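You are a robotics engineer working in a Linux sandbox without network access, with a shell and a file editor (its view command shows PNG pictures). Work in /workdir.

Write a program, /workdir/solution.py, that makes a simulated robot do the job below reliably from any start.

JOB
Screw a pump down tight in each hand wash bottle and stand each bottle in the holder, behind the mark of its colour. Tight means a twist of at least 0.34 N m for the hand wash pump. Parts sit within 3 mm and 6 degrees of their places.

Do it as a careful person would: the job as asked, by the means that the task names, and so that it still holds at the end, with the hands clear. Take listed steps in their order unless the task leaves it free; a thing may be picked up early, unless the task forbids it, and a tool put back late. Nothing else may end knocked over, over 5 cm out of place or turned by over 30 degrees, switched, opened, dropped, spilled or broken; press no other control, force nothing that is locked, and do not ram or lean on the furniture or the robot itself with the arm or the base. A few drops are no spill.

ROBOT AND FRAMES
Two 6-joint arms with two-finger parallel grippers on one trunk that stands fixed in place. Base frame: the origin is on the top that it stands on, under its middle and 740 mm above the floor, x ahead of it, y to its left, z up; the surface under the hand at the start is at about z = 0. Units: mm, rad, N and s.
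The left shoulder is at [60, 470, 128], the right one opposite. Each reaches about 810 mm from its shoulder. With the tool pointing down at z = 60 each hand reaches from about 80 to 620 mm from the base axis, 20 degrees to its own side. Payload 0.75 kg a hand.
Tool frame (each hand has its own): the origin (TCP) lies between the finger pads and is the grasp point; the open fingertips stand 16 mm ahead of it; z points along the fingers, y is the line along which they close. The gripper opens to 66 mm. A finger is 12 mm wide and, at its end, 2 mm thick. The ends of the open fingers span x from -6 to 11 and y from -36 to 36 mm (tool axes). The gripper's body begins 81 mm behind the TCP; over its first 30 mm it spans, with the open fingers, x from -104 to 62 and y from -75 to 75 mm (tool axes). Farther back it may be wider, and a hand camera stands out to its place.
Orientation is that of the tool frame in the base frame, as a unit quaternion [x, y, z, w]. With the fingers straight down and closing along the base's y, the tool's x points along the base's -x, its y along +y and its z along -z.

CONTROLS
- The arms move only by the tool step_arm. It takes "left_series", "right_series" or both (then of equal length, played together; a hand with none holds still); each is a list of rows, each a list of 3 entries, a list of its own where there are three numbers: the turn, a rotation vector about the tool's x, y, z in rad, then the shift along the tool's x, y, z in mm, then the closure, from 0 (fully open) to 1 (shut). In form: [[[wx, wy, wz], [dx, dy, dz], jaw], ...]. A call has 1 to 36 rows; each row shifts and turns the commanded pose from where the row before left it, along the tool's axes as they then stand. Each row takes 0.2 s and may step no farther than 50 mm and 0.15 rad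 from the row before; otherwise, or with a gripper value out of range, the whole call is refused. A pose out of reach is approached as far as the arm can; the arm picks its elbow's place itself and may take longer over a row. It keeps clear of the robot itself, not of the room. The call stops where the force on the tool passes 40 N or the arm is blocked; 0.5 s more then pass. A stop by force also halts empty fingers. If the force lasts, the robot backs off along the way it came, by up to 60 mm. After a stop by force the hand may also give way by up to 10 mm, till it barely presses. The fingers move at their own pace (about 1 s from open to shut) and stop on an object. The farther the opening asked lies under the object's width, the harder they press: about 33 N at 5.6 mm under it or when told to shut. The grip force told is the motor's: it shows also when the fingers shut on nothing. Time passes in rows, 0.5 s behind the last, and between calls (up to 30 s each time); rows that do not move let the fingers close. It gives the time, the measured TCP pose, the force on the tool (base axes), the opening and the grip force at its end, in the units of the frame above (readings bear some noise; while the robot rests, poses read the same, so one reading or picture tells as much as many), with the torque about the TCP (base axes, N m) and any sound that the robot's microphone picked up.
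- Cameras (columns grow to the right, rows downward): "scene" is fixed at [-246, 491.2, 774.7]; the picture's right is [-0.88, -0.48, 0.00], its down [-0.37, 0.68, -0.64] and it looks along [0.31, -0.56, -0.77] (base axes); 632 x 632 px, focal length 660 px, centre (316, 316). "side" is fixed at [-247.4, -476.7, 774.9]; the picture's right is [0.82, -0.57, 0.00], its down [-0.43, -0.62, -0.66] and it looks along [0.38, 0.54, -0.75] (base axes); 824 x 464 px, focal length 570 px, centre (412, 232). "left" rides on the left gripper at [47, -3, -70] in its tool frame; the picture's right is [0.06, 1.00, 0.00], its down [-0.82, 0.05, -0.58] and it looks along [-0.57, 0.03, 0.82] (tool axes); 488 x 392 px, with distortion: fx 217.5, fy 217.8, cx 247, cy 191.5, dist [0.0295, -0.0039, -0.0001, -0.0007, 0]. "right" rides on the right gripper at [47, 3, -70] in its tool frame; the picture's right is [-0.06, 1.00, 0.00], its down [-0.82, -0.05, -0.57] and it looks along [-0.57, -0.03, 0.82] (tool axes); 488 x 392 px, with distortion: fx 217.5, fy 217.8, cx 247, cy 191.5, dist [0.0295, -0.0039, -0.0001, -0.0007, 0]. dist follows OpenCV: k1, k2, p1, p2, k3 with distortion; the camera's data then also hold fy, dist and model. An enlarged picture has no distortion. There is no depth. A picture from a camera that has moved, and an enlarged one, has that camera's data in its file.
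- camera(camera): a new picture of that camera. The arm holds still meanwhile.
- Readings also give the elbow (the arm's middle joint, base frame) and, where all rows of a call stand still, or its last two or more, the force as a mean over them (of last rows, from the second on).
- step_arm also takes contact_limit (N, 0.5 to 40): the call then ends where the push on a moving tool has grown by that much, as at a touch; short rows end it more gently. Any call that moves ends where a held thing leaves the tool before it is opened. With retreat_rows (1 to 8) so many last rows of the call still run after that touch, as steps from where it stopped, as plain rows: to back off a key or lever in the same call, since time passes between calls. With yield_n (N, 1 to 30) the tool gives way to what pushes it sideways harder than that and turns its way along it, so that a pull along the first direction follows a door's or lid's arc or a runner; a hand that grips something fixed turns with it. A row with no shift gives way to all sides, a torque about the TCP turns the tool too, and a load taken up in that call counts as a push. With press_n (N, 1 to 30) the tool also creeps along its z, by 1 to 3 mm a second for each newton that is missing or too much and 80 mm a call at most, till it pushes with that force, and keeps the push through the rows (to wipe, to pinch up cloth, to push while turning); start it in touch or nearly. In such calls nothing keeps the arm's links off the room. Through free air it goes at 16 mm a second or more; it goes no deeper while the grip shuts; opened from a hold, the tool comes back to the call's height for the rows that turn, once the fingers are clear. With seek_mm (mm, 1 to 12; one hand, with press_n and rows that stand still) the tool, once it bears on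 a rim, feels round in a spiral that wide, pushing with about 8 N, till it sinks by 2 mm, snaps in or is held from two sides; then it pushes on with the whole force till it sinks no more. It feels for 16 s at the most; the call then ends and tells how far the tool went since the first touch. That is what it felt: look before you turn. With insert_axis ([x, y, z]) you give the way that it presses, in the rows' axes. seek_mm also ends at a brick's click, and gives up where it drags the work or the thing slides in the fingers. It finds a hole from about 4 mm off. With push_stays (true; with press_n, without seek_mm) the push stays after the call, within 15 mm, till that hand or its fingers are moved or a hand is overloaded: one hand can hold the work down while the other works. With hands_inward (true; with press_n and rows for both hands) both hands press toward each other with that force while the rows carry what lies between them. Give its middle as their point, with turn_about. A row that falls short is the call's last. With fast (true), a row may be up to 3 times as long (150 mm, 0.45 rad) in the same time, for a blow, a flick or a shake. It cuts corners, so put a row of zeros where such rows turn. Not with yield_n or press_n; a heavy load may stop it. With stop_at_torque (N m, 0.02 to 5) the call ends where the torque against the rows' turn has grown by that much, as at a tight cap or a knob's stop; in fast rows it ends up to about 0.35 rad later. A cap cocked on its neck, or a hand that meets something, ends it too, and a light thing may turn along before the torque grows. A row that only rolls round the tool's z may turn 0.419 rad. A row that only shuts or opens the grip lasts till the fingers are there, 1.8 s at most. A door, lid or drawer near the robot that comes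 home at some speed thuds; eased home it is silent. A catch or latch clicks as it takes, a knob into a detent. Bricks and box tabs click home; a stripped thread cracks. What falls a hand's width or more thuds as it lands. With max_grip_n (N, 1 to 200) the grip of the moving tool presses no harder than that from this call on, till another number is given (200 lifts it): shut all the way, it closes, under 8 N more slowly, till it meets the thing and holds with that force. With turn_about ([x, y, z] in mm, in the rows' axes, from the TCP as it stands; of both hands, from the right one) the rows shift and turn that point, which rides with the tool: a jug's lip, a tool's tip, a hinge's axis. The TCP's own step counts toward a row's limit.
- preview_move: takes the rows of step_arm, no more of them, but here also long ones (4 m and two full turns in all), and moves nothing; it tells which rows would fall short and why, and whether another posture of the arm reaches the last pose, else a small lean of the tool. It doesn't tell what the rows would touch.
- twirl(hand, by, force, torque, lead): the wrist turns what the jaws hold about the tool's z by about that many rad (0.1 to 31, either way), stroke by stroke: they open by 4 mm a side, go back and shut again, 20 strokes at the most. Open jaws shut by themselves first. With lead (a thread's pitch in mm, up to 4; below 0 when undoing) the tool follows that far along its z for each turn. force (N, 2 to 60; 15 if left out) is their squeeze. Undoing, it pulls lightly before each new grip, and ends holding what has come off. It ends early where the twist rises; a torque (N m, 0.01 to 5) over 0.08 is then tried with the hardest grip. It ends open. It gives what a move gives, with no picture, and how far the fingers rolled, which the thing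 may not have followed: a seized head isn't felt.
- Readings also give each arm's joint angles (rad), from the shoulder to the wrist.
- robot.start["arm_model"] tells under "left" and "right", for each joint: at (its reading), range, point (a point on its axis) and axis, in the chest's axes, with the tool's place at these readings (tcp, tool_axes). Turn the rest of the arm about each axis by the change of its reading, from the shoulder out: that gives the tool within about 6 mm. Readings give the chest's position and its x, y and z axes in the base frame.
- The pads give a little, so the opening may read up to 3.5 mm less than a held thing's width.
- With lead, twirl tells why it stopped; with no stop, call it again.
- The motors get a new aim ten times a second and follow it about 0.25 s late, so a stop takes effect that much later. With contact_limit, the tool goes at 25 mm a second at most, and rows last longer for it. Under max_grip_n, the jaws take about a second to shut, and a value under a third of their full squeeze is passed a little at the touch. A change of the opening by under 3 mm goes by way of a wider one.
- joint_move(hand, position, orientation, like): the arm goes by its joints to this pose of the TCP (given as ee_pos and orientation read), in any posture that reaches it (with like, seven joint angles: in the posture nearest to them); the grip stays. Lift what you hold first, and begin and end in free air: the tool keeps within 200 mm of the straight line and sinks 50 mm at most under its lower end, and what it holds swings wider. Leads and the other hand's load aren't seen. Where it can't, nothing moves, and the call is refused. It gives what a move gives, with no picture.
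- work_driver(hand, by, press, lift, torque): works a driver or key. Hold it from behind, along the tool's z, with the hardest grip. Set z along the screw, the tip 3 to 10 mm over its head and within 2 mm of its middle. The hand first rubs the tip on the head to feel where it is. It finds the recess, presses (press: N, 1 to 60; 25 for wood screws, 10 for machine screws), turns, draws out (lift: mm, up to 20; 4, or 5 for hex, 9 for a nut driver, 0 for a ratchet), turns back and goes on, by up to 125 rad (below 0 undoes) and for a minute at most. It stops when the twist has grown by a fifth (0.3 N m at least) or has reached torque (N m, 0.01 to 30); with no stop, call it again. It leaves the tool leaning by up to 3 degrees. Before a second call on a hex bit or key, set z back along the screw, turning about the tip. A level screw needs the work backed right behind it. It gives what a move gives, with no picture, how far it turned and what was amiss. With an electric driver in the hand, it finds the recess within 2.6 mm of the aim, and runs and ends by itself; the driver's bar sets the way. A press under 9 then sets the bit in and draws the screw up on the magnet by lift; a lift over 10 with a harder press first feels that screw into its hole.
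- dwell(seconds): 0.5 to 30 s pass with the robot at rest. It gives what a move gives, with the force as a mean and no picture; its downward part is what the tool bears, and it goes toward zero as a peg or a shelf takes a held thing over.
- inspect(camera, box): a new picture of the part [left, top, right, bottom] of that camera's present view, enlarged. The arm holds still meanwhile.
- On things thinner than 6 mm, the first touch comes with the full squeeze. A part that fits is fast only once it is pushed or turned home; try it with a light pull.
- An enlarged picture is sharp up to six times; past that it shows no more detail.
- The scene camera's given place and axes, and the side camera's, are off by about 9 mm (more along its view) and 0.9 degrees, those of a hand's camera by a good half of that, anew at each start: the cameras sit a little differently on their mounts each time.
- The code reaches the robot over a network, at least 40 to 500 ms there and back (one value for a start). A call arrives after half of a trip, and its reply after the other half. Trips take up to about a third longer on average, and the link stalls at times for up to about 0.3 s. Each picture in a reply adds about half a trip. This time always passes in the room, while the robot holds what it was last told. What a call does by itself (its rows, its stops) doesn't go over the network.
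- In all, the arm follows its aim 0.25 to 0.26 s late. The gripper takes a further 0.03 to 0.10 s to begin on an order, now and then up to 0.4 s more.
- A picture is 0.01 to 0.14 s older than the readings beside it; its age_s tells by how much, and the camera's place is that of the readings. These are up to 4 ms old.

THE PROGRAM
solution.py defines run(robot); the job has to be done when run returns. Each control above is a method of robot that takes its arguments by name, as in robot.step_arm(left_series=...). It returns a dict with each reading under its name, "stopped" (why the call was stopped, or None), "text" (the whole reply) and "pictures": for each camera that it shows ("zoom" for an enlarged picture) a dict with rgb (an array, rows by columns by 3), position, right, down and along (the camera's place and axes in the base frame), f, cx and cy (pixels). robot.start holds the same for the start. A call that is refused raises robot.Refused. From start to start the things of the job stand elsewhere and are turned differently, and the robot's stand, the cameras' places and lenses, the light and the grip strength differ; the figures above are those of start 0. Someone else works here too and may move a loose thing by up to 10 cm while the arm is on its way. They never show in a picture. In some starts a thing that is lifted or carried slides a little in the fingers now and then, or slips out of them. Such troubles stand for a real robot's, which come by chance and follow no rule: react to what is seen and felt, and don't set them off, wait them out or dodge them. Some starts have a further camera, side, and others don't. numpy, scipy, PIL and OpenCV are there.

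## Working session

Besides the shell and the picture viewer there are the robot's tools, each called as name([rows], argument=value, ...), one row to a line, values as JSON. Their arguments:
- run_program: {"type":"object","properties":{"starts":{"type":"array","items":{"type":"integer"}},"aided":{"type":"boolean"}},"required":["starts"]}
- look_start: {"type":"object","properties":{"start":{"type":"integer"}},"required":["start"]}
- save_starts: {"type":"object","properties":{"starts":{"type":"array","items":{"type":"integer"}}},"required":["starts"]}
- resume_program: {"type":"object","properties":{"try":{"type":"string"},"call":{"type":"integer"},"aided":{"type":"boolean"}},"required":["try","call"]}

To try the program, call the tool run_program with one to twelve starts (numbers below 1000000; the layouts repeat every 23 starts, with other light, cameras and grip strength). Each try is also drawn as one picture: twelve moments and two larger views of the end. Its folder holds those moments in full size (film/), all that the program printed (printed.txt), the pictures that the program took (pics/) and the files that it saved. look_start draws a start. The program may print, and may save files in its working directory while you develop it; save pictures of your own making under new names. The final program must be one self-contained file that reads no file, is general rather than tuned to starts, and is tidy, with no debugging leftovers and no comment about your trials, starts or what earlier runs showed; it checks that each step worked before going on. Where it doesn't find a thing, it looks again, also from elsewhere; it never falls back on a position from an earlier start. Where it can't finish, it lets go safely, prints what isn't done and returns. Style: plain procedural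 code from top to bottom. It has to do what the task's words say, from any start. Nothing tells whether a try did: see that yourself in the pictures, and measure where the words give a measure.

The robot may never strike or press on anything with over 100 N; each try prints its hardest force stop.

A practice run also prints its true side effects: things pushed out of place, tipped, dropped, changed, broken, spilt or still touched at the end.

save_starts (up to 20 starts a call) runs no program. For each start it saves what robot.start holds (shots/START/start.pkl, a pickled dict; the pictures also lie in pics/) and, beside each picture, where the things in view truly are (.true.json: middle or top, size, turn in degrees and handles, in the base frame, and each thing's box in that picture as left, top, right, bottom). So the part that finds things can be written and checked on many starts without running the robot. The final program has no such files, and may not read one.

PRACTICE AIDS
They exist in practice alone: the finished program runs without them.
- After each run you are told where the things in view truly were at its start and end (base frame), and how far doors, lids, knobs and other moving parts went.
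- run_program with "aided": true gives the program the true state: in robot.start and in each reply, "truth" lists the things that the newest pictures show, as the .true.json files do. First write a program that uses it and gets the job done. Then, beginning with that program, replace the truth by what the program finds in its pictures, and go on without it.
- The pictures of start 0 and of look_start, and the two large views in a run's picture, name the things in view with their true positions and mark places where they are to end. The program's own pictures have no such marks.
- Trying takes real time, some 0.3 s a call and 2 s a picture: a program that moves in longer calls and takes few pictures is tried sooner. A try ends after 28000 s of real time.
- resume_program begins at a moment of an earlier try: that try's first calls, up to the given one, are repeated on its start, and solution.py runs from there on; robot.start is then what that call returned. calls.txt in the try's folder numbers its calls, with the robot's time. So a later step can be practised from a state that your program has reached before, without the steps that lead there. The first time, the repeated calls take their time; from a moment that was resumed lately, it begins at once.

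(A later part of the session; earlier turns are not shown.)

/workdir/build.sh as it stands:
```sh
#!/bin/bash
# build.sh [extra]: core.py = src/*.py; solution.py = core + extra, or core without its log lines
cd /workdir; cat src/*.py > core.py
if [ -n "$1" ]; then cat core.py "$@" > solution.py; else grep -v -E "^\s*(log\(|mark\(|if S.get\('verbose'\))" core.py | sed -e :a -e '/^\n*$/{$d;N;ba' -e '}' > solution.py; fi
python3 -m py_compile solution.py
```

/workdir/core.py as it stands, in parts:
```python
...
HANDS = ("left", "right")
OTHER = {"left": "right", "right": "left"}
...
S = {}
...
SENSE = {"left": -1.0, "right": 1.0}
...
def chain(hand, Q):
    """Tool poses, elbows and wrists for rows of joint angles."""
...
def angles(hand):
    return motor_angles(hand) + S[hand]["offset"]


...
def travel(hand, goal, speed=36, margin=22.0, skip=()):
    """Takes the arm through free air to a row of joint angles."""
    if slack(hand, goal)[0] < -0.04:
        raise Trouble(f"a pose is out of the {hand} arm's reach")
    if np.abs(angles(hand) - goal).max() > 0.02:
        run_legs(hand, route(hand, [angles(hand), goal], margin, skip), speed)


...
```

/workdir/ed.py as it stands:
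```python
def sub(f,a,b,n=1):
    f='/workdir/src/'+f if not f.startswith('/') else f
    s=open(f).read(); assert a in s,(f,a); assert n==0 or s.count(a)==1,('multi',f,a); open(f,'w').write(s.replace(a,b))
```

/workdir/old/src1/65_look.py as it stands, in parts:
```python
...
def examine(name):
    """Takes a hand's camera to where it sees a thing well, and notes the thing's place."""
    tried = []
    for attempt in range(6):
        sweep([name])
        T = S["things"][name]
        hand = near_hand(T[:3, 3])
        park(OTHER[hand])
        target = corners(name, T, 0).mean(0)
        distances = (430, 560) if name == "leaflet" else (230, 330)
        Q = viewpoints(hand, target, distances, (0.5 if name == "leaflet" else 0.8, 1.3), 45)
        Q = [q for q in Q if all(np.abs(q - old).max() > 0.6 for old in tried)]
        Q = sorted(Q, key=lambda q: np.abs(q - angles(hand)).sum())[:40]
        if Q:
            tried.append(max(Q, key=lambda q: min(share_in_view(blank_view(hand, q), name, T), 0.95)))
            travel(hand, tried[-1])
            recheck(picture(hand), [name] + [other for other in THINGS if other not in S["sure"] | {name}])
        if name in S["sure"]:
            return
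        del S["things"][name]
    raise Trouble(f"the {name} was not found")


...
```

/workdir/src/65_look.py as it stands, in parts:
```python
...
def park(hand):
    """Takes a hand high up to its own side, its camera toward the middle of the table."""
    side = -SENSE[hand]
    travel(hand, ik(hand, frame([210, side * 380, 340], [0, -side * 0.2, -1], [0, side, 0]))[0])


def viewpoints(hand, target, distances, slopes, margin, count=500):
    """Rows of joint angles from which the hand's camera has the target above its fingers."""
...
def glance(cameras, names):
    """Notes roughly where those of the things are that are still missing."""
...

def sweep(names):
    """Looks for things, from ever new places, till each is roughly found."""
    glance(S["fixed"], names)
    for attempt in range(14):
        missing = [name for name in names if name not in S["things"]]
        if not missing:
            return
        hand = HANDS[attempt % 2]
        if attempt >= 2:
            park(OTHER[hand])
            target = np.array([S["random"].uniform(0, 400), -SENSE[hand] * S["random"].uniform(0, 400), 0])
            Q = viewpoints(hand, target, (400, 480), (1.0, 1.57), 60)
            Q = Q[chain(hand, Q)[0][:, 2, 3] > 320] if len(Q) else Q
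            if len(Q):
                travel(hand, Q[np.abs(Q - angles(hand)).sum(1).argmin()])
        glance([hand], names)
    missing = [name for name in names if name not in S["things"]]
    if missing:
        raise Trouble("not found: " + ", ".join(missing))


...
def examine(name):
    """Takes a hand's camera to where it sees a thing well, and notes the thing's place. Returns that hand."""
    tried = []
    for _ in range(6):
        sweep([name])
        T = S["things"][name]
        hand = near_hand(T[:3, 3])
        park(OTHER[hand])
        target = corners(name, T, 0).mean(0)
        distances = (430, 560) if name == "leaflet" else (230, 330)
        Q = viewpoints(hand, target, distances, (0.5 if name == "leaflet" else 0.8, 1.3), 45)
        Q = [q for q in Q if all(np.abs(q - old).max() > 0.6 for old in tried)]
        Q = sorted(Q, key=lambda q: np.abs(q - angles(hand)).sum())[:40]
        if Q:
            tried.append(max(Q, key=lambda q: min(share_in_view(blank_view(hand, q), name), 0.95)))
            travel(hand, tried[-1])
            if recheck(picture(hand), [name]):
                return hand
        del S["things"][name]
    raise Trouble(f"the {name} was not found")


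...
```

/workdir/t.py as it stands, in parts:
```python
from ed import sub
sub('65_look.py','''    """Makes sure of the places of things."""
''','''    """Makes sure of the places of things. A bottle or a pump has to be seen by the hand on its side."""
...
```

View /workdir/v/p.png

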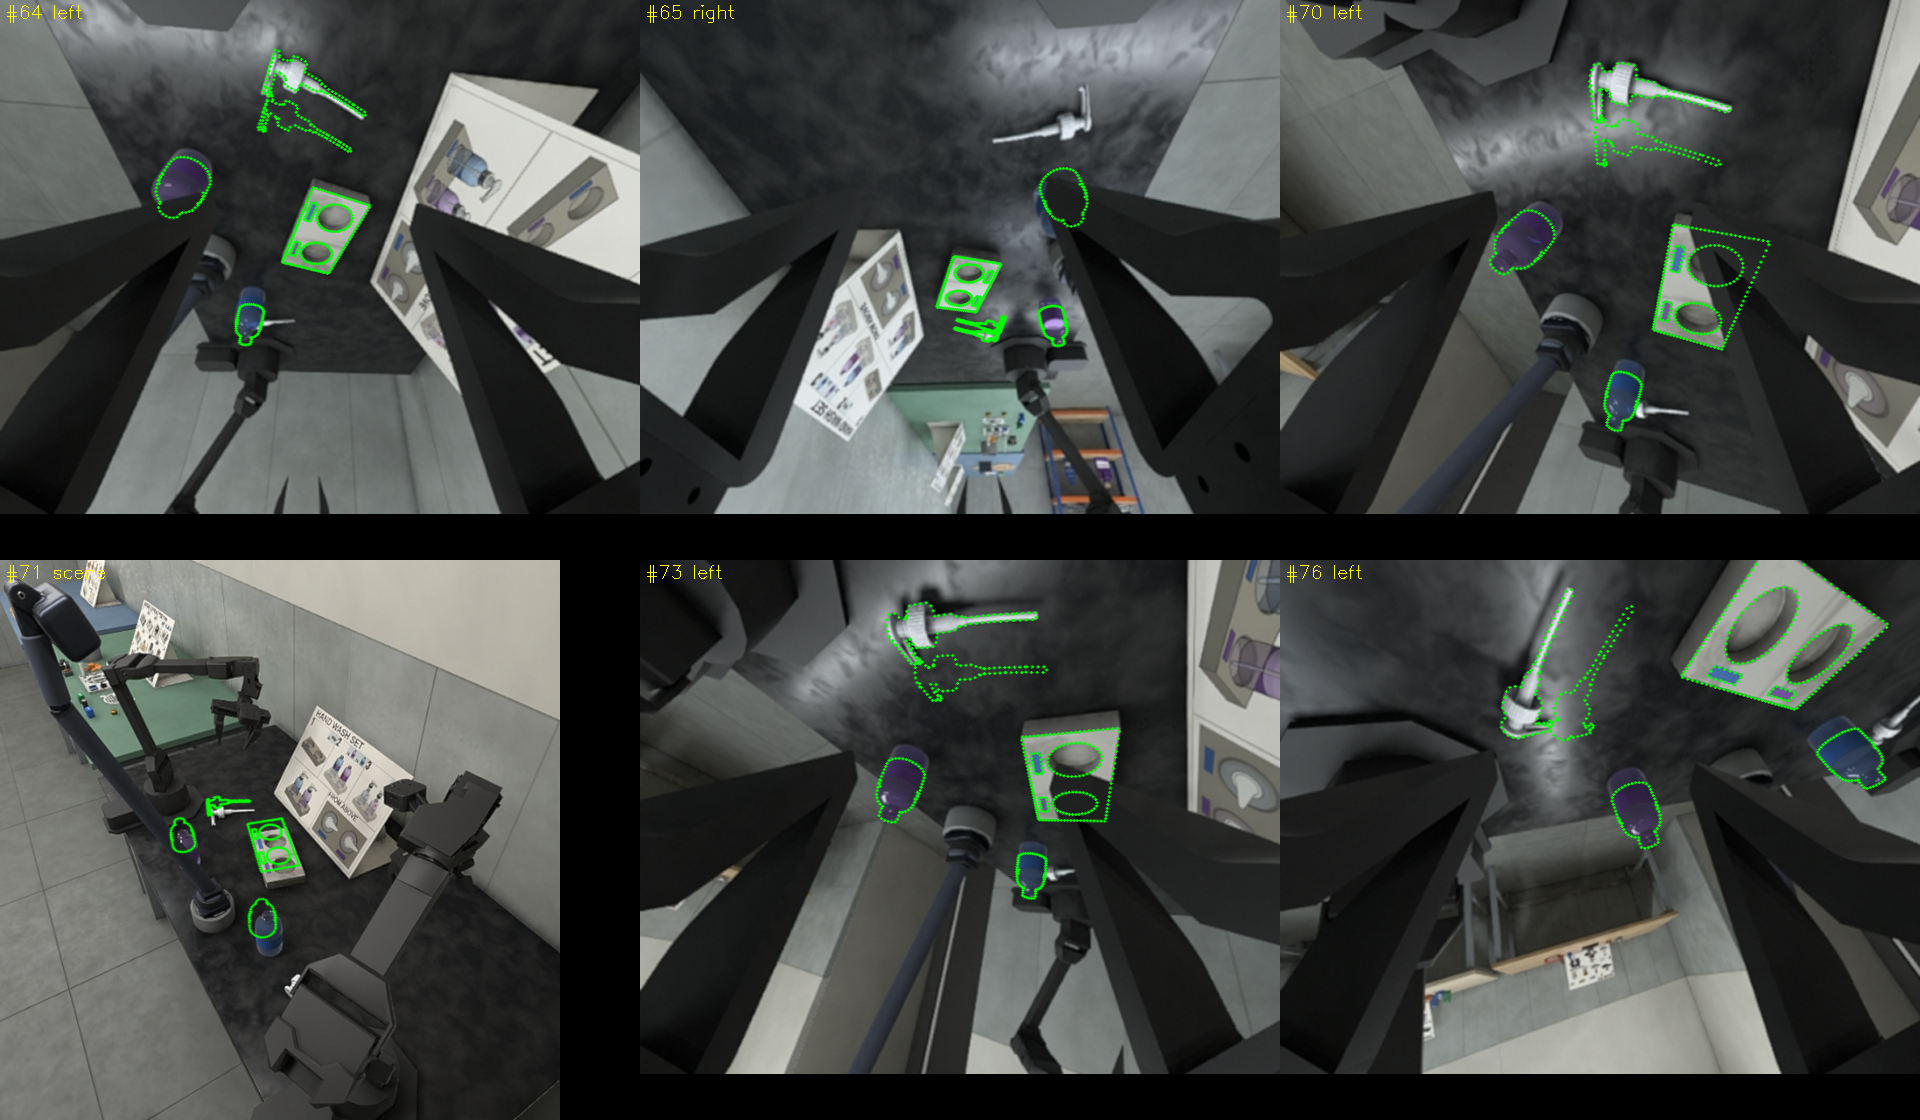

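```bash
cd /workdir && cat ed.py && python3 - <<'E'
from ed import sub
sub('65_look.py','''def sweep(names):
    """Looks for things, from ever new places, till each is roughly found."""
    glance(S["fixed"], names)
    for attempt in range(14):
        missing = [name for name in names if name not in S["things"]]
        if not missing:
            return
        hand = HANDS[attempt % 2]
        if attempt >= 2:
            park(OTHER[hand])
            target = np.array([S["random"].uniform(0, 400), -SENSE[hand] * S["random"].uniform(0, 400), 0])
            Q = viewpoints(hand, target, (400, 480), (1.0, 1.57), 60)
            Q = Q[chain(hand, Q)[0][:, 2, 3] > 320] if len(Q) else Q
            if len(Q):
                travel(hand, Q[np.abs(Q - angles(hand)).sum(1).argmin()])
        glance([hand], names)
''','''def sweep(names, misled=0):
    """Looks for things with the cameras as they stand, then from ever new places, till each is roughly found.

    misled tells how often a rough find has proved false; so many of the standing cameras are left out.
    """
    glance([*S["fixed"], *HANDS][misled:], names)
    for hand in HANDS * 6:
        if all(name in S["things"] for name in names):
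            return
        park(OTHER[hand])
        target = np.array([S["random"].uniform(0, 400), -SENSE[hand] * S["random"].uniform(0, 400), 0])
        Q = viewpoints(hand, target, (400, 480), (1.0, 1.57), 60)
        Q = Q[chain(hand, Q)[0][:, 2, 3] > 320] if len(Q) else Q
        if len(Q):
            travel(hand, Q[np.abs(Q - angles(hand)).sum(1).argmin()])
        glance([hand], names)
''')
sub('65_look.py','''    for _ in range(6):
        sweep([name])
''','''    for attempt in range(6):
        sweep([name], attempt)
''')
E
./build.sh x_dev.py; cat src/70_plan.py
```

```text
def sub(f,a,b,n=1):
    f='/workdir/src/'+f if not f.startswith('/') else f
    s=open(f).read(); assert a in s,(f,a); assert n==0 or s.count(a)==1,('multi',f,a); open(f,'w').write(s.replace(a,b))
# ---------------------------------------------------------------- choosing grips and places

# How the steadying hand leans and how high it grips; how high the TCP is on a bottle's neck.
SIDE_LEAN, SIDE_HEIGHT, NECK_GRIP = 0.235, 52.0, 115.0
# How high a collar's middle is as the tube clears the neck, as it meets the rim and as it rests on the thread.
ABOVE_NECK, ON_RIM, ON_NECK = 230.0, 119.7, 112.5
# A collar's thickness, the fingers' opening round it or a neck, and where a pump is taken by its tube.
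COLLAR, AJAR, TUBE_GRIP = 30.5, 45.0, -72.0
CIRCLE = np.arange(-12, 12) * np.pi / 12
PLACES = np.array([[x, y, 0.0] for x in range(-20, 330, 15) for y in range(-360, 361, 15)])


def backed(T, distance):
    return moved(T, -distance * T[:3, 2])


def side_grip(place, azimuth):
    ahead = np.cos(SIDE_LEAN) * heading(azimuth) - np.sin(SIDE_LEAN) * UP
    return frame(place + SIDE_HEIGHT * UP, ahead, -UP)


def top_grip(point, azimuth, tilt=0.0):
    """A pose that points down, with its x toward the azimuth, and leans that way by tilt."""
    return frame(point, -UP, heading(azimuth)) @ pose(rot([0, -tilt, 0]), 0)


def lying_grip(T, tilt, turn=0.0, cant=0.0, along=0.0):
    """A pose on a pump that lies at T, that far along from its collar. cant leans it across the pump."""
    grip = top_grip(T[:3, 3] + along * T[:3, 2], bearing(T[:3, 2]) + turn, tilt) @ pose(rot([cant, 0, 0]), 0)
    return backed(grip, 6 + 12 * abs(cant))


def jaws_for(name, grip):
    """The opening on the way to a grip, given in the thing's frame, and the thickness that is gripped."""
    if kind(name) == "pump" and grip[2, 3] < TUBE_GRIP / 2:
        return 20.0, 4.0
    return AJAR, 24.5 if kind(name) == "bottle" and name not in S["collar"] else COLLAR


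def standing_grip(bottle, T, turn, tilt=0.0):
    """A pose on the collar of the pump in a bottle at T, with the nozzle between the fingers."""
    return backed(top_grip(T[:3, 3] + S["collar"][bottle] * UP, bearing(T[:3, 0]) + turn, tilt), 7)


def grip_leeway(hand, grips, skip, opening=AJAR, other=None, backs=(0, 35, 70), lifts=()):
    """The least leeway along the straight way in to each of some grips, and at some heights over it."""
    poses = [P for T in grips for P in [moved(T, lift * UP) for lift in lifts] + [backed(T, back) for back in backs]]
    room = leeway(hand, poses, skip, opening, other).reshape(len(grips), -1).min(1)
    jumps = np.abs(np.diff(ik(hand, np.array(poses)).reshape(len(grips), -1, 6), axis=1)).max((1, 2))
    return np.where(jumps < 0.7, room, np.minimum(room, -1.0))


def fitting_grip(hand, pump, skip=(), other=None):
    """The best grip for taking a lying pump to a bottle, in the pump's frame, and its leeway."""
    T = S["things"][pump]
    grips = [lying_grip(T, tilt) for tilt in (0.58, 0.5, 0.42)]
    room = grip_leeway(hand, grips, (pump, "table", *skip), other=other, backs=(0, 35, 70, 105))
    best = (np.minimum(room, 18) - 2 * np.arange(len(grips))).argmax()
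    return inv(T) @ grips[best], room[best]


def insertion_leeway(hand, place, grip, skip, other=None):
    """The leeway for lowering a pump into a bottle and drawing the hand back, for each yaw in CIRCLE."""
    down, up = ([flat(*place[:2], yaw, z) @ grip for yaw in CIRCLE] for z in (ON_NECK, ABOVE_NECK))
    swing = np.abs(ik(hand, np.array(down)) - ik(hand, np.array(up))).max(1)
    room = np.minimum(grip_leeway(hand, down, skip, other=other, backs=(0, 45)), leeway(hand, up, skip, AJAR, other))
    return np.where(swing < 0.9, room, -1.0)


def screwing_room(hand, place, skip):
    """The least clearance of a hand that rolls all round on a collar at place."""
    Q = ik(hand, top_grip(place + ON_NECK * UP, 0.0)).repeat(len(CIRCLE), 0)
    Q[:, 5] = CIRCLE
    return clearance(hand, Q, skip, AJAR).min()


def spot_gaps(name, poses):
    """How far a thing would be from the table's edge and all else, at each of some poses."""
    balls, poses = placed(np.eye(4), name), np.array(poses)
    P = balls[:, :3] @ poses[:, :3, :3].transpose(0, 2, 1) + poses[:, None, :3, 3]
    others = np.vstack([placed(T, other) for other, T in S["things"].items() if kind(other) in BALLS and other != name])
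    near = (cdist(P.reshape(-1, 3), others[:, :3]) - others[:, 3]).min(1).reshape(P.shape[:2])
    return (np.minimum(np.minimum(near, P[..., 0] - TABLE[0, 0]), room_gap(P)) - balls[:, 3]).min(1)


@contextmanager
def supposing(poses):
    """For a while, takes things to be at other poses, or away where the pose is None."""
    real = S["things"]
    S["things"] = {name: T for name, T in {**real, **poses}.items() if T is not None}
    try:
        yield
    finally:
        S["things"] = real


def workable(bottle, pump, top, place, azimuth, margin=12):
    """Whether one hand can steady a bottle at a place while the other, top, fetches the pump and screws it in."""
    side, hold, skip = OTHER[top], side_grip(place, azimuth), (bottle, "table", "arm")
    if grip_leeway(side, [hold], skip, OPEN)[0] < 9 or screwing_room(top, place, skip) < 12:
        return False
    if not pump:
        return True
    T, other = S["things"][pump], ik(side, hold)
    with supposing({bottle: flat(*place[:2])}):
        grip, free = fitting_grip(top, pump, other=other)
    lifted = np.vstack([placed(moved(T, -back * (T @ grip)[:3, 2]), pump) for back in (0, 40, 80)])
    centres, radii = arm_balls(side, other)
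    free = min(free, ball_gap(lifted, np.c_[centres[0], radii]) - 5)
    return free > margin and insertion_leeway(top, place, grip, (bottle, pump), other).max() > margin


def stations(bottle, pump, top):
    """Yields (place, azimuth of the steadying hand) for work on a bottle, best first. pump may be None."""
    side, skip = OTHER[top], (bottle, "table", "arm")
    places = np.r_[[S["things"][bottle][:3, 3] * [1, 1, 0]], PLACES]
    gaps = spot_gaps(bottle, [flat(*place[:2]) for place in places])
    apart = cdist(places, places)
    way = dijkstra(apart * (apart < 35) * (gaps > 11), indices=0).clip(0, 1000)
    reach = np.linalg.norm((places - SHOULDER[top])[:, :2], axis=1)
    near = (gaps > 14) & (reach < 500) & (way < (400 if pump else 2000))
    tries = [(k, bearing(places[k] - SHOULDER[side]) + turn) for k in np.flatnonzero(near)
             for turn in np.arange(-1.2, 1.21, 0.12)]
    room = leeway(side, [side_grip(places[k], azimuth) for k, azimuth in tries], skip) if tries else []
    merit = [min(free, gaps[k], 22) - 0.02 * way[k] + (8 if pump else 100) * (k == 0) + 0.08 * min(places[k, 0], 40)
             + S["random"].uniform(0, 4 * S["setbacks"]) for free, (k, _) in zip(room, tries)]
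    for i in [i for i in np.argsort(merit)[::-1] if room[i] > 9][:300]:
        place, azimuth = places[tries[i][0]], tries[i][1]
        if workable(bottle, pump, top, place, azimuth):
            yield place, azimuth


def pump_spots(pump, hand):
    """Poses to which a lying pump may be shifted for the hand to take it well, best first."""
    T = at_rest(pump, S["things"][pump])
    centred = moved(T, -T[:3, 3] * [1, 1, 0])
    spots = [(flat(x, y, turn) @ centred, turn) for x, y, _ in PLACES[::3] for turn in CIRCLE[::2]
             if np.hypot(x - T[0, 3], y - T[1, 3]) < 330 and near_hand([x, y]) == hand]
    gaps = spot_gaps(pump, [spot for spot, _ in spots])
    spots = [(*spots[k], gaps[k]) for k in np.flatnonzero(gaps > 15)]
    room = grip_leeway(hand, [lying_grip(spot, 0.58) for spot, _, _ in spots], (pump, "table", "arm"))
    merit = [min(gap, 50) + min(free, 40) + 0.05 * spot[0, 3] - 0.1 * np.linalg.norm((spot - T)[:3, 3])
             - 4 * abs(turn) + S["random"].uniform(0, 10) for (spot, turn, gap), free in zip(spots, room)]
    return [spots[i][0] for i in np.argsort(merit)[::-1] if room[i] > 18]


def clearing_spots(bottle, pump, top):
    """Poses to which a pump may be shifted so that there is a good station for the bottle."""
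    with supposing({pump: None}):
        free = list(islice(stations(bottle, None, top), 120))
    spots, good = pump_spots(pump, top)[:600], []

    def suits(spot, place, azimuth):
        with supposing({pump: spot}):
            return spot_gaps(bottle, [flat(*place[:2])])[0] > 25 and workable(bottle, pump, top, place, azimuth, 15)

    for place, azimuth in free[::len(free) // 12 + 1]:
        good += islice((spot for spot in spots if suits(spot, place, azimuth)), 30)
        if len(good) > 8:
            break
    return good or list(S["random"].permutation(spots)[:60])


def carrying_grips(name):
    """The poses in which a hand may take a thing from above, each with a penalty."""
    T = S["things"][name]
    if kind(name) == "pump":
        return [(lying_grip(T, tilt, turn, cant, along), 10 * abs(tilt) + turn + 16 * abs(cant) - 0.06 * along)
                for turn, along in ((0, 0), (np.pi, 0), (np.pi, TUBE_GRIP)) for cant in (-0.25, 0, 0.25)
                for tilt in np.arange(-0.6, 0.61, 0.2)]
    if name in S["collar"]:
        return [(standing_grip(name, T, turn, tilt), 25 * abs(tilt)) for turn in (0, np.pi)
                for tilt in np.arange(-0.45, 0.46, 0.15)]
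    return [(top_grip(T[:3, 3] + NECK_GRIP * UP, azimuth, tilt), 40 * abs(tilt))
            for azimuth in CIRCLE for tilt in (-0.2, 0, 0.2)]


def level_route(hand, grip, start, goal, height):
    """Legs of a way that takes a held thing, level and that high, from above one pose to above another."""
    held = moved(start, -start[:3, 3] * [1, 1, 0]) @ grip

    def joints(X):
        return ik(hand, np.array([flat(300 * x, 300 * y, turn, height) @ held for x, y, turn in X]))

    ends = np.array([[*start[:2, 3] / 300, 0], [*goal[:2, 3] / 300, bearing((goal @ inv(start))[:3, 0])]])
    if np.nanmax(np.abs(np.diff(joints(np.linspace(*ends, 40))[:, 5])), initial=0) > np.pi:
        ends[1, 2] -= 2 * np.pi * np.sign(ends[1, 2])
    return route(hand, ends, 9, ("table", "arm"), joints)


def plan_carry(name, goals, height):
    """A hand, its grip in the thing's frame and one of the goals that it can carry it to; or None."""
    T, skip = at_rest(name, S["things"][name]), (name, "table", "arm")
    grips, choices = carrying_grips(name), []
    for hand in HANDS if goals else ():
        for grip, penalty in grips:
            free = grip_leeway(hand, [grip], skip, jaws_for(name, inv(T) @ grip)[0], lifts=[height])[0]
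            first = ik(hand, grip)[0]
            if free < 0 or abs(first[5]) > ROLL:
                continue
            ends = np.array(goals) @ inv(T) @ grip
            for k, (room, last) in enumerate(zip(grip_leeway(hand, ends, skip, lifts=[height]), ik(hand, ends))):
                if room > 6 and abs(last[5]) < ROLL:
                    merit = min(free, 25) + min(room, 25) - penalty - 2 * np.abs(last - first).sum()
                    merit += S["random"].uniform(0, 4 * S["setbacks"]) - 10 * k / len(goals)
                    choices.append((merit, hand, inv(T) @ grip, goals[k]))
    for _, hand, grip, goal in sorted(choices, key=lambda choice: -choice[0])[:8]:
        S[hand]["load"] = {name: inv(grip)}
        try:
            level_route(hand, grip, T, goal, height)
            return hand, grip, goal
        except Trouble:
            continue
        finally:
            S[hand]["load"] = {}
    return None


def plan_stopover(bottle, goals, height):
    """A plan that takes a bottle to a free spot from which it can be carried on to a goal; or None."""
    here, end = S["things"][bottle], goals[0]
    spots = [flat(x, y, bearing(end[:3, 0])) for x, y, _ in PLACES[::2] if np.hypot(*(here[:2, 3] - [x, y])) > 25]
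    spots = [spot for spot, gap in zip(spots, spot_gaps(bottle, spots)) if gap > 15]
    spots.sort(key=lambda T: abs(T[1, 3]) + 0.3 * np.linalg.norm((T - end)[:2, 3]) + S["random"].uniform(0, 120))
    for spot in spots[:12]:
        with supposing({bottle: spot}):
            onward = plan_carry(bottle, goals, height)
        plan = onward and plan_carry(bottle, [spot], height)
        if plan:
            return plan
    return None
```

```bash
cd /workdir && cat src/80_work.py
```

```text
# ---------------------------------------------------------------- taking, carrying and setting down

# How high things are carried over the table, and over the holder.
LOW_CARRY, HIGH_CARRY = 18.0, 41.0


def sight(hand, name):
    """Looks closely at a thing from where the hand is. Notes its place and returns the view."""
    T = S["things"][name]
    view = picture(hand, corners(name, T, 15))
    found = max((match(view, name, T, share=0.4, widest=widest) for widest in (16, 4)),
                key=lambda result: result[1] if result else 0)
    log("sight", hand, name, found and (found[0][:3, 3], found[0][:3, 3] - T[:3, 3], found[1], found[2]))
    if found and found[1] > 0.65:
        S["things"][name] = found[0]
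    elif not (found and np.linalg.norm((found[0] - T)[:3, 3]) < 3 or recheck(picture(hand), [name])):
        raise Trouble(f"the {name} is not where it was")
    return view


def grasp(hand, name, grip, thickness):
    """Slides the open hand to a grip and closes it."""
    if slide(hand, grip, 6, within=1.0):
        raise Trouble(f"the {hand} hand met something on its way to the {name}")
    log("at grip", untwist(inv(grip) @ tool(hand)))
    if abs(set_jaws(hand, 0) - thickness) > 4:
        raise Trouble(f"the {name} is not in the {hand} hand")
    S[hand]["held width"] = width(hand)
    log("gripped", untwist(inv(grip) @ tool(hand)), *ft(hand))


def holding(hand):
    """Whether the fingers are still as far apart as when they gripped."""
    return S[hand]["jaw"] == 1 and width(hand) > 0.7 * S[hand]["held width"] - 0.5


def take(hand, name, grip_at, opening, thickness):
    """Closes a hand on a thing. grip_at gives the tool's pose from the thing's."""
    def before(distance):
        return backed(grip_at(S["things"][name]), distance)

    def check_room():
        if grip_leeway(hand, [before(0)], (name, "table"), opening)[0] < -4:
            raise Trouble(f"the {hand} hand has no room at the {name}")

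    if abs(width(hand) - opening) > 3:
        set_jaws(hand, opening)
    check_room()
    way = np.vstack(route(hand, [angles(hand), ik(hand, before(70))[0]], 22))
    for q in way[chain(hand, way)[0][:, 2, 3] > 180][-1:]:
        travel(hand, q)
    watch()
    for _ in range(3):
        check_room()
        travel(hand, ik(hand, before(70))[0])
        sight(hand, name)
        if np.linalg.norm((before(70) - tool(hand))[:3, 3]) < 14:
            break
    check_room()
    slide(hand, before(32), within=2.0)
    sight(hand, name)
    if np.linalg.norm((before(32) - tool(hand))[:3, 3]) > 9:
        raise Trouble(f"the {name} has moved under the hand")
    grasp(hand, name, before(0), thickness)


def pick(hand, name, grip):
    """Takes hold of a thing in order to carry it, at a grip given in the thing's frame."""
    take(hand, name, lambda T: T @ grip, *jaws_for(name, grip))
    T = S["things"][name]
    S[hand].update(load={name: inv(tool(hand)) @ T}, home=at_rest(name, T), laden=kind(name) == "bottle")


def in_hand(hand, name):
    """Checks that a thing is still held, and measures how it lies. Returns the grip in its frame."""
    if not holding(hand):
        raise Trouble(f"the {name} has slipped out of the hand")
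    T = where(name)
    view = picture(hand, corners(name, T, 12))
    found = held_fit(view, name, T, tool(hand))
    log("in hand", name, untwist(inv(tool(hand)) @ found[0] @ inv(T) @ tool(hand)) * [57, 57, 57, 1, 1, 1], found[0][:3, 3], found[1], found[2], *ft(hand))
    if found[1] < 0.55:
        raise Trouble(f"the {name} does not lie in the hand as it should")
    S[hand]["load"][name] = inv(tool(hand)) @ found[0]
    return inv(S[hand]["load"][name])


def bring(hand, name, T, speed=5, within=None):
    """Takes a held thing along a straight line to a pose."""
    if slide(hand, T @ inv(S[hand]["load"][name]), speed, within):
        raise Trouble(f"the {hand} arm was stopped while it held the {name}")


def release(hand, distance=70):
    """Opens a hand and draws it back along its fingers, as far as the arm reaches."""
    for name in S[hand]["load"]:
        S["things"][name] = at_rest(name, where(name))
    opening = OPEN if S[hand]["steadies"] else max(AJAR, width(hand))
    S[hand].update(load={}, laden=False, steadies=None)
    set_jaws(hand, opening)
    Q = line(hand, tool(hand), backed(tool(hand), distance))
    Q = Q[np.logical_and.accumulate(slack(hand, Q) > least_slack(hand))]
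    if len(Q) > 1:
        follow(hand, paced(hand, Q, 10))


def carry(hand, name, goal, height):
    """Lifts a held thing and takes it, level, to above a pose."""
    start = at_rest(name, where(name))
    start[2, 3] = at_rest(name, flat(*TABLE[0]) @ start)[2, 3]
    bring(hand, name, moved(start, height * UP))
    grip = in_hand(hand, name)
    if np.linalg.norm((where(name) - moved(start, height * UP))[:3, 3]) > 3:
        bring(hand, name, moved(start, height * UP))
    run_legs(hand, level_route(hand, grip, start, goal, height), 16)
    in_hand(hand, name)


def set_down(hand, name, goal, within=2.0):
    """Lowers a held thing to a pose in which it rests, and lets go."""
    bring(hand, name, moved(goal, 3 * UP), within=within)
    S[hand]["laden"] = False
    bring(hand, name, moved(goal, -1.0 * UP), 2)
    log("down", (where(name) - goal)[:3, 3], *ft(hand))
    release(hand)
    sight(hand, name)


def lower_into_pocket(hand, bottle):
    """Stands a bottle that hangs over the holder in its pocket."""
    for attempt in range(7):
        if not recheck(picture(hand), ["holder"]):
            watch()
        in_hand(hand, bottle)
        goal = pocket(bottle)
        if np.linalg.norm((goal - where(bottle))[:2, 3]) > 12:
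            raise Trouble("the holder has moved")
        aim = moved(goal, 1.8 * (attempt > 1) * heading(2.4 * attempt))
        bring(hand, bottle, moved(aim, (HOLDER_TOP + 4 - POCKET_FLOOR) * UP), 3, within=0.8)
        log("over", (where(bottle) - goal)[:3, 3], *ft(hand))
        bring(hand, bottle, moved(aim, (HOLDER_TOP - 7 - POCKET_FLOOR) * UP), 2)
        log("into", (where(bottle) - goal)[:3, 3], *ft(hand))
        in_hand(hand, bottle)
        if where(bottle)[2, 3] < HOLDER_TOP - 3.5:
            return set_down(hand, bottle, moved(levelled(where(bottle)), POCKET_FLOOR * UP), None)
        bring(hand, bottle, moved(goal, (HIGH_CARRY - 4 - POCKET_FLOOR) * UP))
    raise Trouble(f"the {bottle} does not go into its pocket")


def shift(name, goals, heights, end=set_down):
    """Carries a thing to one of some poses, as low as it can, if need be by way of a stopover."""
    for hand in HANDS:
        if S[hand]["jaw"] < 1 and tool(hand)[2, 3] < 150:
            park(hand)
    for stopover in (True, False):
        for height in heights:
            last = plan = plan_carry(name, goals, height)
            if not plan and stopover and kind(name) == "bottle":
                plan = plan_stopover(name, goals, height)
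            if plan:
                break
        else:
            raise Trouble(f"no hand can carry the {name} to its place")
        hand, grip, goal = plan
        log("SHIFT", name, hand, goal[:3, 3], height, bool(last), grip)
        park(OTHER[hand])
        pick(hand, name, grip)
        carry(hand, name, goal, height)
        if last:
            return end(hand, name, goal)
        set_down(hand, name, goal)


# ---------------------------------------------------------------- fitting a pump

# The twist that counts as tight, and the wrist's own friction that shows in its reading.
TIGHT, WRIST_FRICTION = 0.34, 0.06
PITCH = 3.2


def steady(hand, bottle, azimuth):
    """Grips a standing bottle from the side, and holds it down lightly so that the arm cannot creep up with it."""
    take(hand, bottle, lambda T: side_grip(T[:3, 3], azimuth), OPEN, 55.5)
    S[hand].update(steadies=bottle, drag=np.zeros(6))
    slide(hand, moved(tool(hand), -1.5 * UP))
    log("pressed", tool(hand)[:3, 3], *ft(hand))


def sink(hand, pump, T):
    """Lowers a held pump gently to a pose. Returns whether it got there upright."""
    slide(hand, T @ inv(S[hand]["load"][pump]), 5, contact_limit=15)
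    in_hand(hand, pump)
    off = (where(pump) - T)[:3, 3]
    return np.linalg.norm(off) < 7 and off[2] < 4 and lean(where(pump)) < 0.12


def circle(hand, T, radius):
    """Takes the tool once round a pose, level, at that distance."""
    follow(hand, ik(hand, [moved(T, radius * heading(angle)) for angle in np.arange(0, 7.5, 0.45)]))


def seat(hand, pump, T):
    """Gets the collar of a pump that is at T over the neck, circling on the rim if it rests there."""
    bring(hand, pump, T, 3, within=0.8)
    aim = moved(T, (ON_RIM - 3.5 - T[2, 3]) * UP) @ inv(S[hand]["load"][pump])
    slide(hand, aim, 3)
    for radius in (1.5, 2.5, 3.5, 4.5, 3.0, None):
        in_hand(hand, pump)
        here = where(pump)
        if here[2, 3] < ON_RIM - 2:
            bring(hand, pump, moved(here, (ON_NECK - here[2, 3]) * UP), 2)
            return True
        if not radius or lean(here) > 0.12:
            return False
        log("circle", radius)
        circle(hand, aim, radius)


def insert(hand, pump, bottle):
    """Takes a lying pump and lowers it into a steadied bottle till its collar rests on the neck."""
    pick(hand, pump, fitting_grip(hand, pump)[0])
    bring(hand, pump, moved(where(pump), -35 * tool(hand)[:3, 2]))
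    grip = in_hand(hand, pump)
    room = insertion_leeway(hand, S["things"][bottle][:3, 3], grip, (bottle, pump))
    best = (np.minimum(room, 25) + 0.2 * (np.roll(room, 1) + np.roll(room, -1)).clip(0, 40)).argmax()
    if room[best] < 4:
        raise Trouble(f"the {hand} hand has no room over the {bottle}")

    def over(height):
        """The pump's pose at a height; higher up it is the bent tube's end that is amid the neck."""
        T = flat(*S["things"][bottle][:2, 3], CIRCLE[best], height)
        return moved(T, -3 * (height > 170) * T[:3, 0])

    travel(hand, ik(hand, over(ABOVE_NECK) @ grip)[0], 30)
    for _ in range(3):
        in_hand(hand, pump)
        sight_neck(hand, bottle)
        bring(hand, pump, over(ABOVE_NECK - 10), within=1.5)
        if all(sink(hand, pump, over(height)) for height in (198, 150)) and seat(hand, pump, over(ON_RIM + 5)):
            S["collar"][bottle] = ON_NECK
            S["things"][bottle] = levelled(where(pump))
            S[hand]["load"] = {}
            S["pumps"].remove(pump)
            del S["things"][pump]
            return release(hand, 45)
        bring(hand, pump, moved(where(pump), (ABOVE_NECK - where(pump)[2, 3]) * UP))
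        in_hand(hand, pump)
        bring(hand, pump, over(ABOVE_NECK))
    raise Trouble(f"the {pump} does not go into the {bottle}")


def sight_neck(hand, bottle):
    """Measures a steadied bottle's place past the pump that hangs over it."""
    T = S["things"][bottle]
    view, neck = picture(hand, corners(bottle, T, 10)), bottle.replace("bottle", "neck")
    fits = [fit(view, neck, moved(T, [x, y, 0]), [0.005, 0.005, 0, 4, 4, 1], (2, 1.5, 1.2), own=[bottle])
            for x in (-3, 0, 3) for y in (-3, 0, 3)]
    found = max(fits, key=lambda result: result[1] - 0.03 * np.linalg.norm((result[0] - T)[:2, 3]))
    log("neck", found[0][:3, 3] - T[:3, 3], found[1], found[2])
    if found[1] > 0.75 and found[2] > 40:
        S["things"][bottle] = levelled(found[0])


def sight_collar(hand, bottle):
    """Measures the pump in a bottle: notes its height and its nozzle's way, and returns its lean."""
    T = note_collar(sight(hand, bottle), bottle, S["collar"][bottle])
    if T is None:
        raise Trouble(f"the pump does not sit in the {bottle} as it should")
    return lean(T)


def twist_felt(hand):
    """The torque against the hand's clockwise roll, as the wrist's motor reads it."""
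    axis = Rotation.from_quat(S["now"][hand + "_orientation"]).as_matrix()[:, 2]
    return -np.dot(S["now"][hand + "_torque"], axis)


def take_collar(hand, bottle, way):
    """Grips a pump's collar from above, with the wrist wound back for a stroke that way (1 is clockwise)."""
    def wound(turn):
        roll = way * SENSE[hand] * ik(hand, standing_grip(bottle, S["things"][bottle], turn))[0, 5]
        return roll if roll > 0.05 - ROLL else np.inf

    for _ in range(2):
        turn = min((0, np.pi), key=wound)
        travel(hand, ik(hand, backed(standing_grip(bottle, S["things"][bottle], turn), 48))[0], margin=10)
        sight_collar(hand, bottle)
        grip = standing_grip(bottle, S["things"][bottle], turn)
        if abs(ik(hand, grip)[0, 5] - angles(hand)[5]) < 0.4:
            break
    grasp(hand, "collar", grip, COLLAR)


def ease_off_rim(hand):
    """Circles a gripped collar that rests on the neck's rim, so that it drops over the neck."""
    aim = moved(tool(hand), -3.5 * UP)
    for radius in (1.5, 2.5, 3.5, 4.5):
        circle(hand, aim, radius)
    release(hand, 48)


def stroke(hand, bottle, way, readings):
    """Rolls the gripped pump till the wrist is at its end, the pump is tight or the fingers slip.

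    Adds each twist felt to readings, and returns whether the fingers slipped.
    """
    start, T = tool(hand), S["things"][bottle]
    first = ik(hand, start)[0, 5]
    rolled, rise, peak, slipped, span = 0.0, 0.0, 0.0, False, ROLL - way * SENSE[hand] * first
    while rolled < span - 0.01 and not slipped:
        firm = way > 0 and len(readings) > 0 and readings[-1] > idle_twist(readings) + 0.09
        angle = min(0.07 if firm else 0.25 if len(readings) > 20 else 0.35, span - rolled)
        rolled, rise = rolled + angle, rise + angle if firm else 0.0
        Q = ik(hand, moved(start, -way * (0.8 + PITCH * (rolled - rise) / (2 * np.pi)) * UP)).repeat(3, 0)
        Q[:, 5] = first + way * SENSE[hand] * (rolled - angle * np.array([2, 1, 0]) / 3)
        if follow(hand, Q) or not holding(hand):
            raise Trouble(f"the {hand} hand lost its hold on the pump")
        readings.append(twist_felt(hand))
        log("roll", rolled, rise, readings[-1], (tool(hand) - start)[:3, 3], *ft(hand), "|", *ft(OTHER[hand])[:4])
        peak = max(peak, readings[-1])
        if peak > tight_reading(readings) + 0.1:
            break
        fading = peak > max(tight_reading(readings), readings[-1] + 0.13)
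        slipped = fading or rise > 0.8 or width(hand) < S[hand]["held width"] - 1.5
    S["things"][bottle] = T @ flat(0, 0, -way * rolled)
    S["collar"][bottle] -= way * PITCH * (rolled - rise) / (2 * np.pi)
    release(hand, 48)
    return slipped


def idle_twist(readings):
    """What the wrist reads while the pump runs freely on its thread."""
    return np.clip(np.median(readings), 0.08, 0.2)


def tight_reading(readings):
    """What the wrist reads at the least twist that counts as tight."""
    return TIGHT + max(WRIST_FRICTION, idle_twist(readings) - 0.06)


def screw(hand, bottle):
    """Turns the pump in a steadied bottle, stroke by stroke, till it is down and tight."""
    readings, slips = [], 0
    for _ in range(12):
        take_collar(hand, bottle, 1)
        if S["collar"][bottle] > ON_RIM - 2.5:
            ease_off_rim(hand)
            continue
        slips += stroke(hand, bottle, 1, readings)
        peak, least = max(readings), tight_reading(readings)
        if peak < least + 0.1 - 0.02 * min(slips, 4):
            continue
        if sight_collar(hand, bottle) < 0.06 and S["collar"][bottle] < ON_NECK - 2.8:
            log("TIGHT", bottle, peak, least, S["collar"][bottle])
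            return S["tight"].add(bottle)
        for _ in range(2):
            take_collar(hand, bottle, -1)
            stroke(hand, bottle, -1, [])
        readings, slips = [], 0
    raise Trouble(f"the pump in the {bottle} does not get tight")


def next_pump(bottle):
    """The free pump for a bottle, such that both bottles have short ways to their pumps."""
    others = [other for other in BOTTLES if other != bottle and other not in S["collar"]]

    def apart(a, b):
        return np.sum((S["things"][a] - S["things"][b])[:2, 3] ** 2)

    return min(S["pumps"], key=lambda pump: apart(bottle, pump) - sum(apart(other, pump) for other in others))


def fit_pump(bottle):
    """Brings a bottle to where both hands can work on it, and screws a pump into it."""
    pump = None if bottle in S["collar"] else next_pump(bottle)
    top = near_hand(S["things"][pump or bottle][:3, 3])
    for _ in range(3):
        handy = not pump or fitting_grip(top, pump, (bottle, "arm"))[1] > 12
        station = next(stations(bottle, pump, top), None) if handy else None
        if station or not pump:
            break
        shift(pump, clearing_spots(bottle, pump, top), [LOW_CARRY, HIGH_CARRY])
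    if not station:
        raise Trouble(f"there is no place to work on the {bottle}")
    place, azimuth = station
    log("STATION", bottle, pump, top, place, azimuth)
    if np.linalg.norm(place[:2] - S["things"][bottle][:2, 3]) > 1:
        shift(bottle, [flat(*place[:2], yaw) for yaw in sorted(CIRCLE, key=abs)], [LOW_CARRY, HIGH_CARRY])
    park(top)
    steady(OTHER[top], bottle, azimuth)
    mark("steadied " + bottle)
    if pump:
        insert(top, pump, bottle)
    screw(top, bottle)
    park(top)
    release(OTHER[top])
    park(OTHER[top])
    mark("fitted " + bottle)
```

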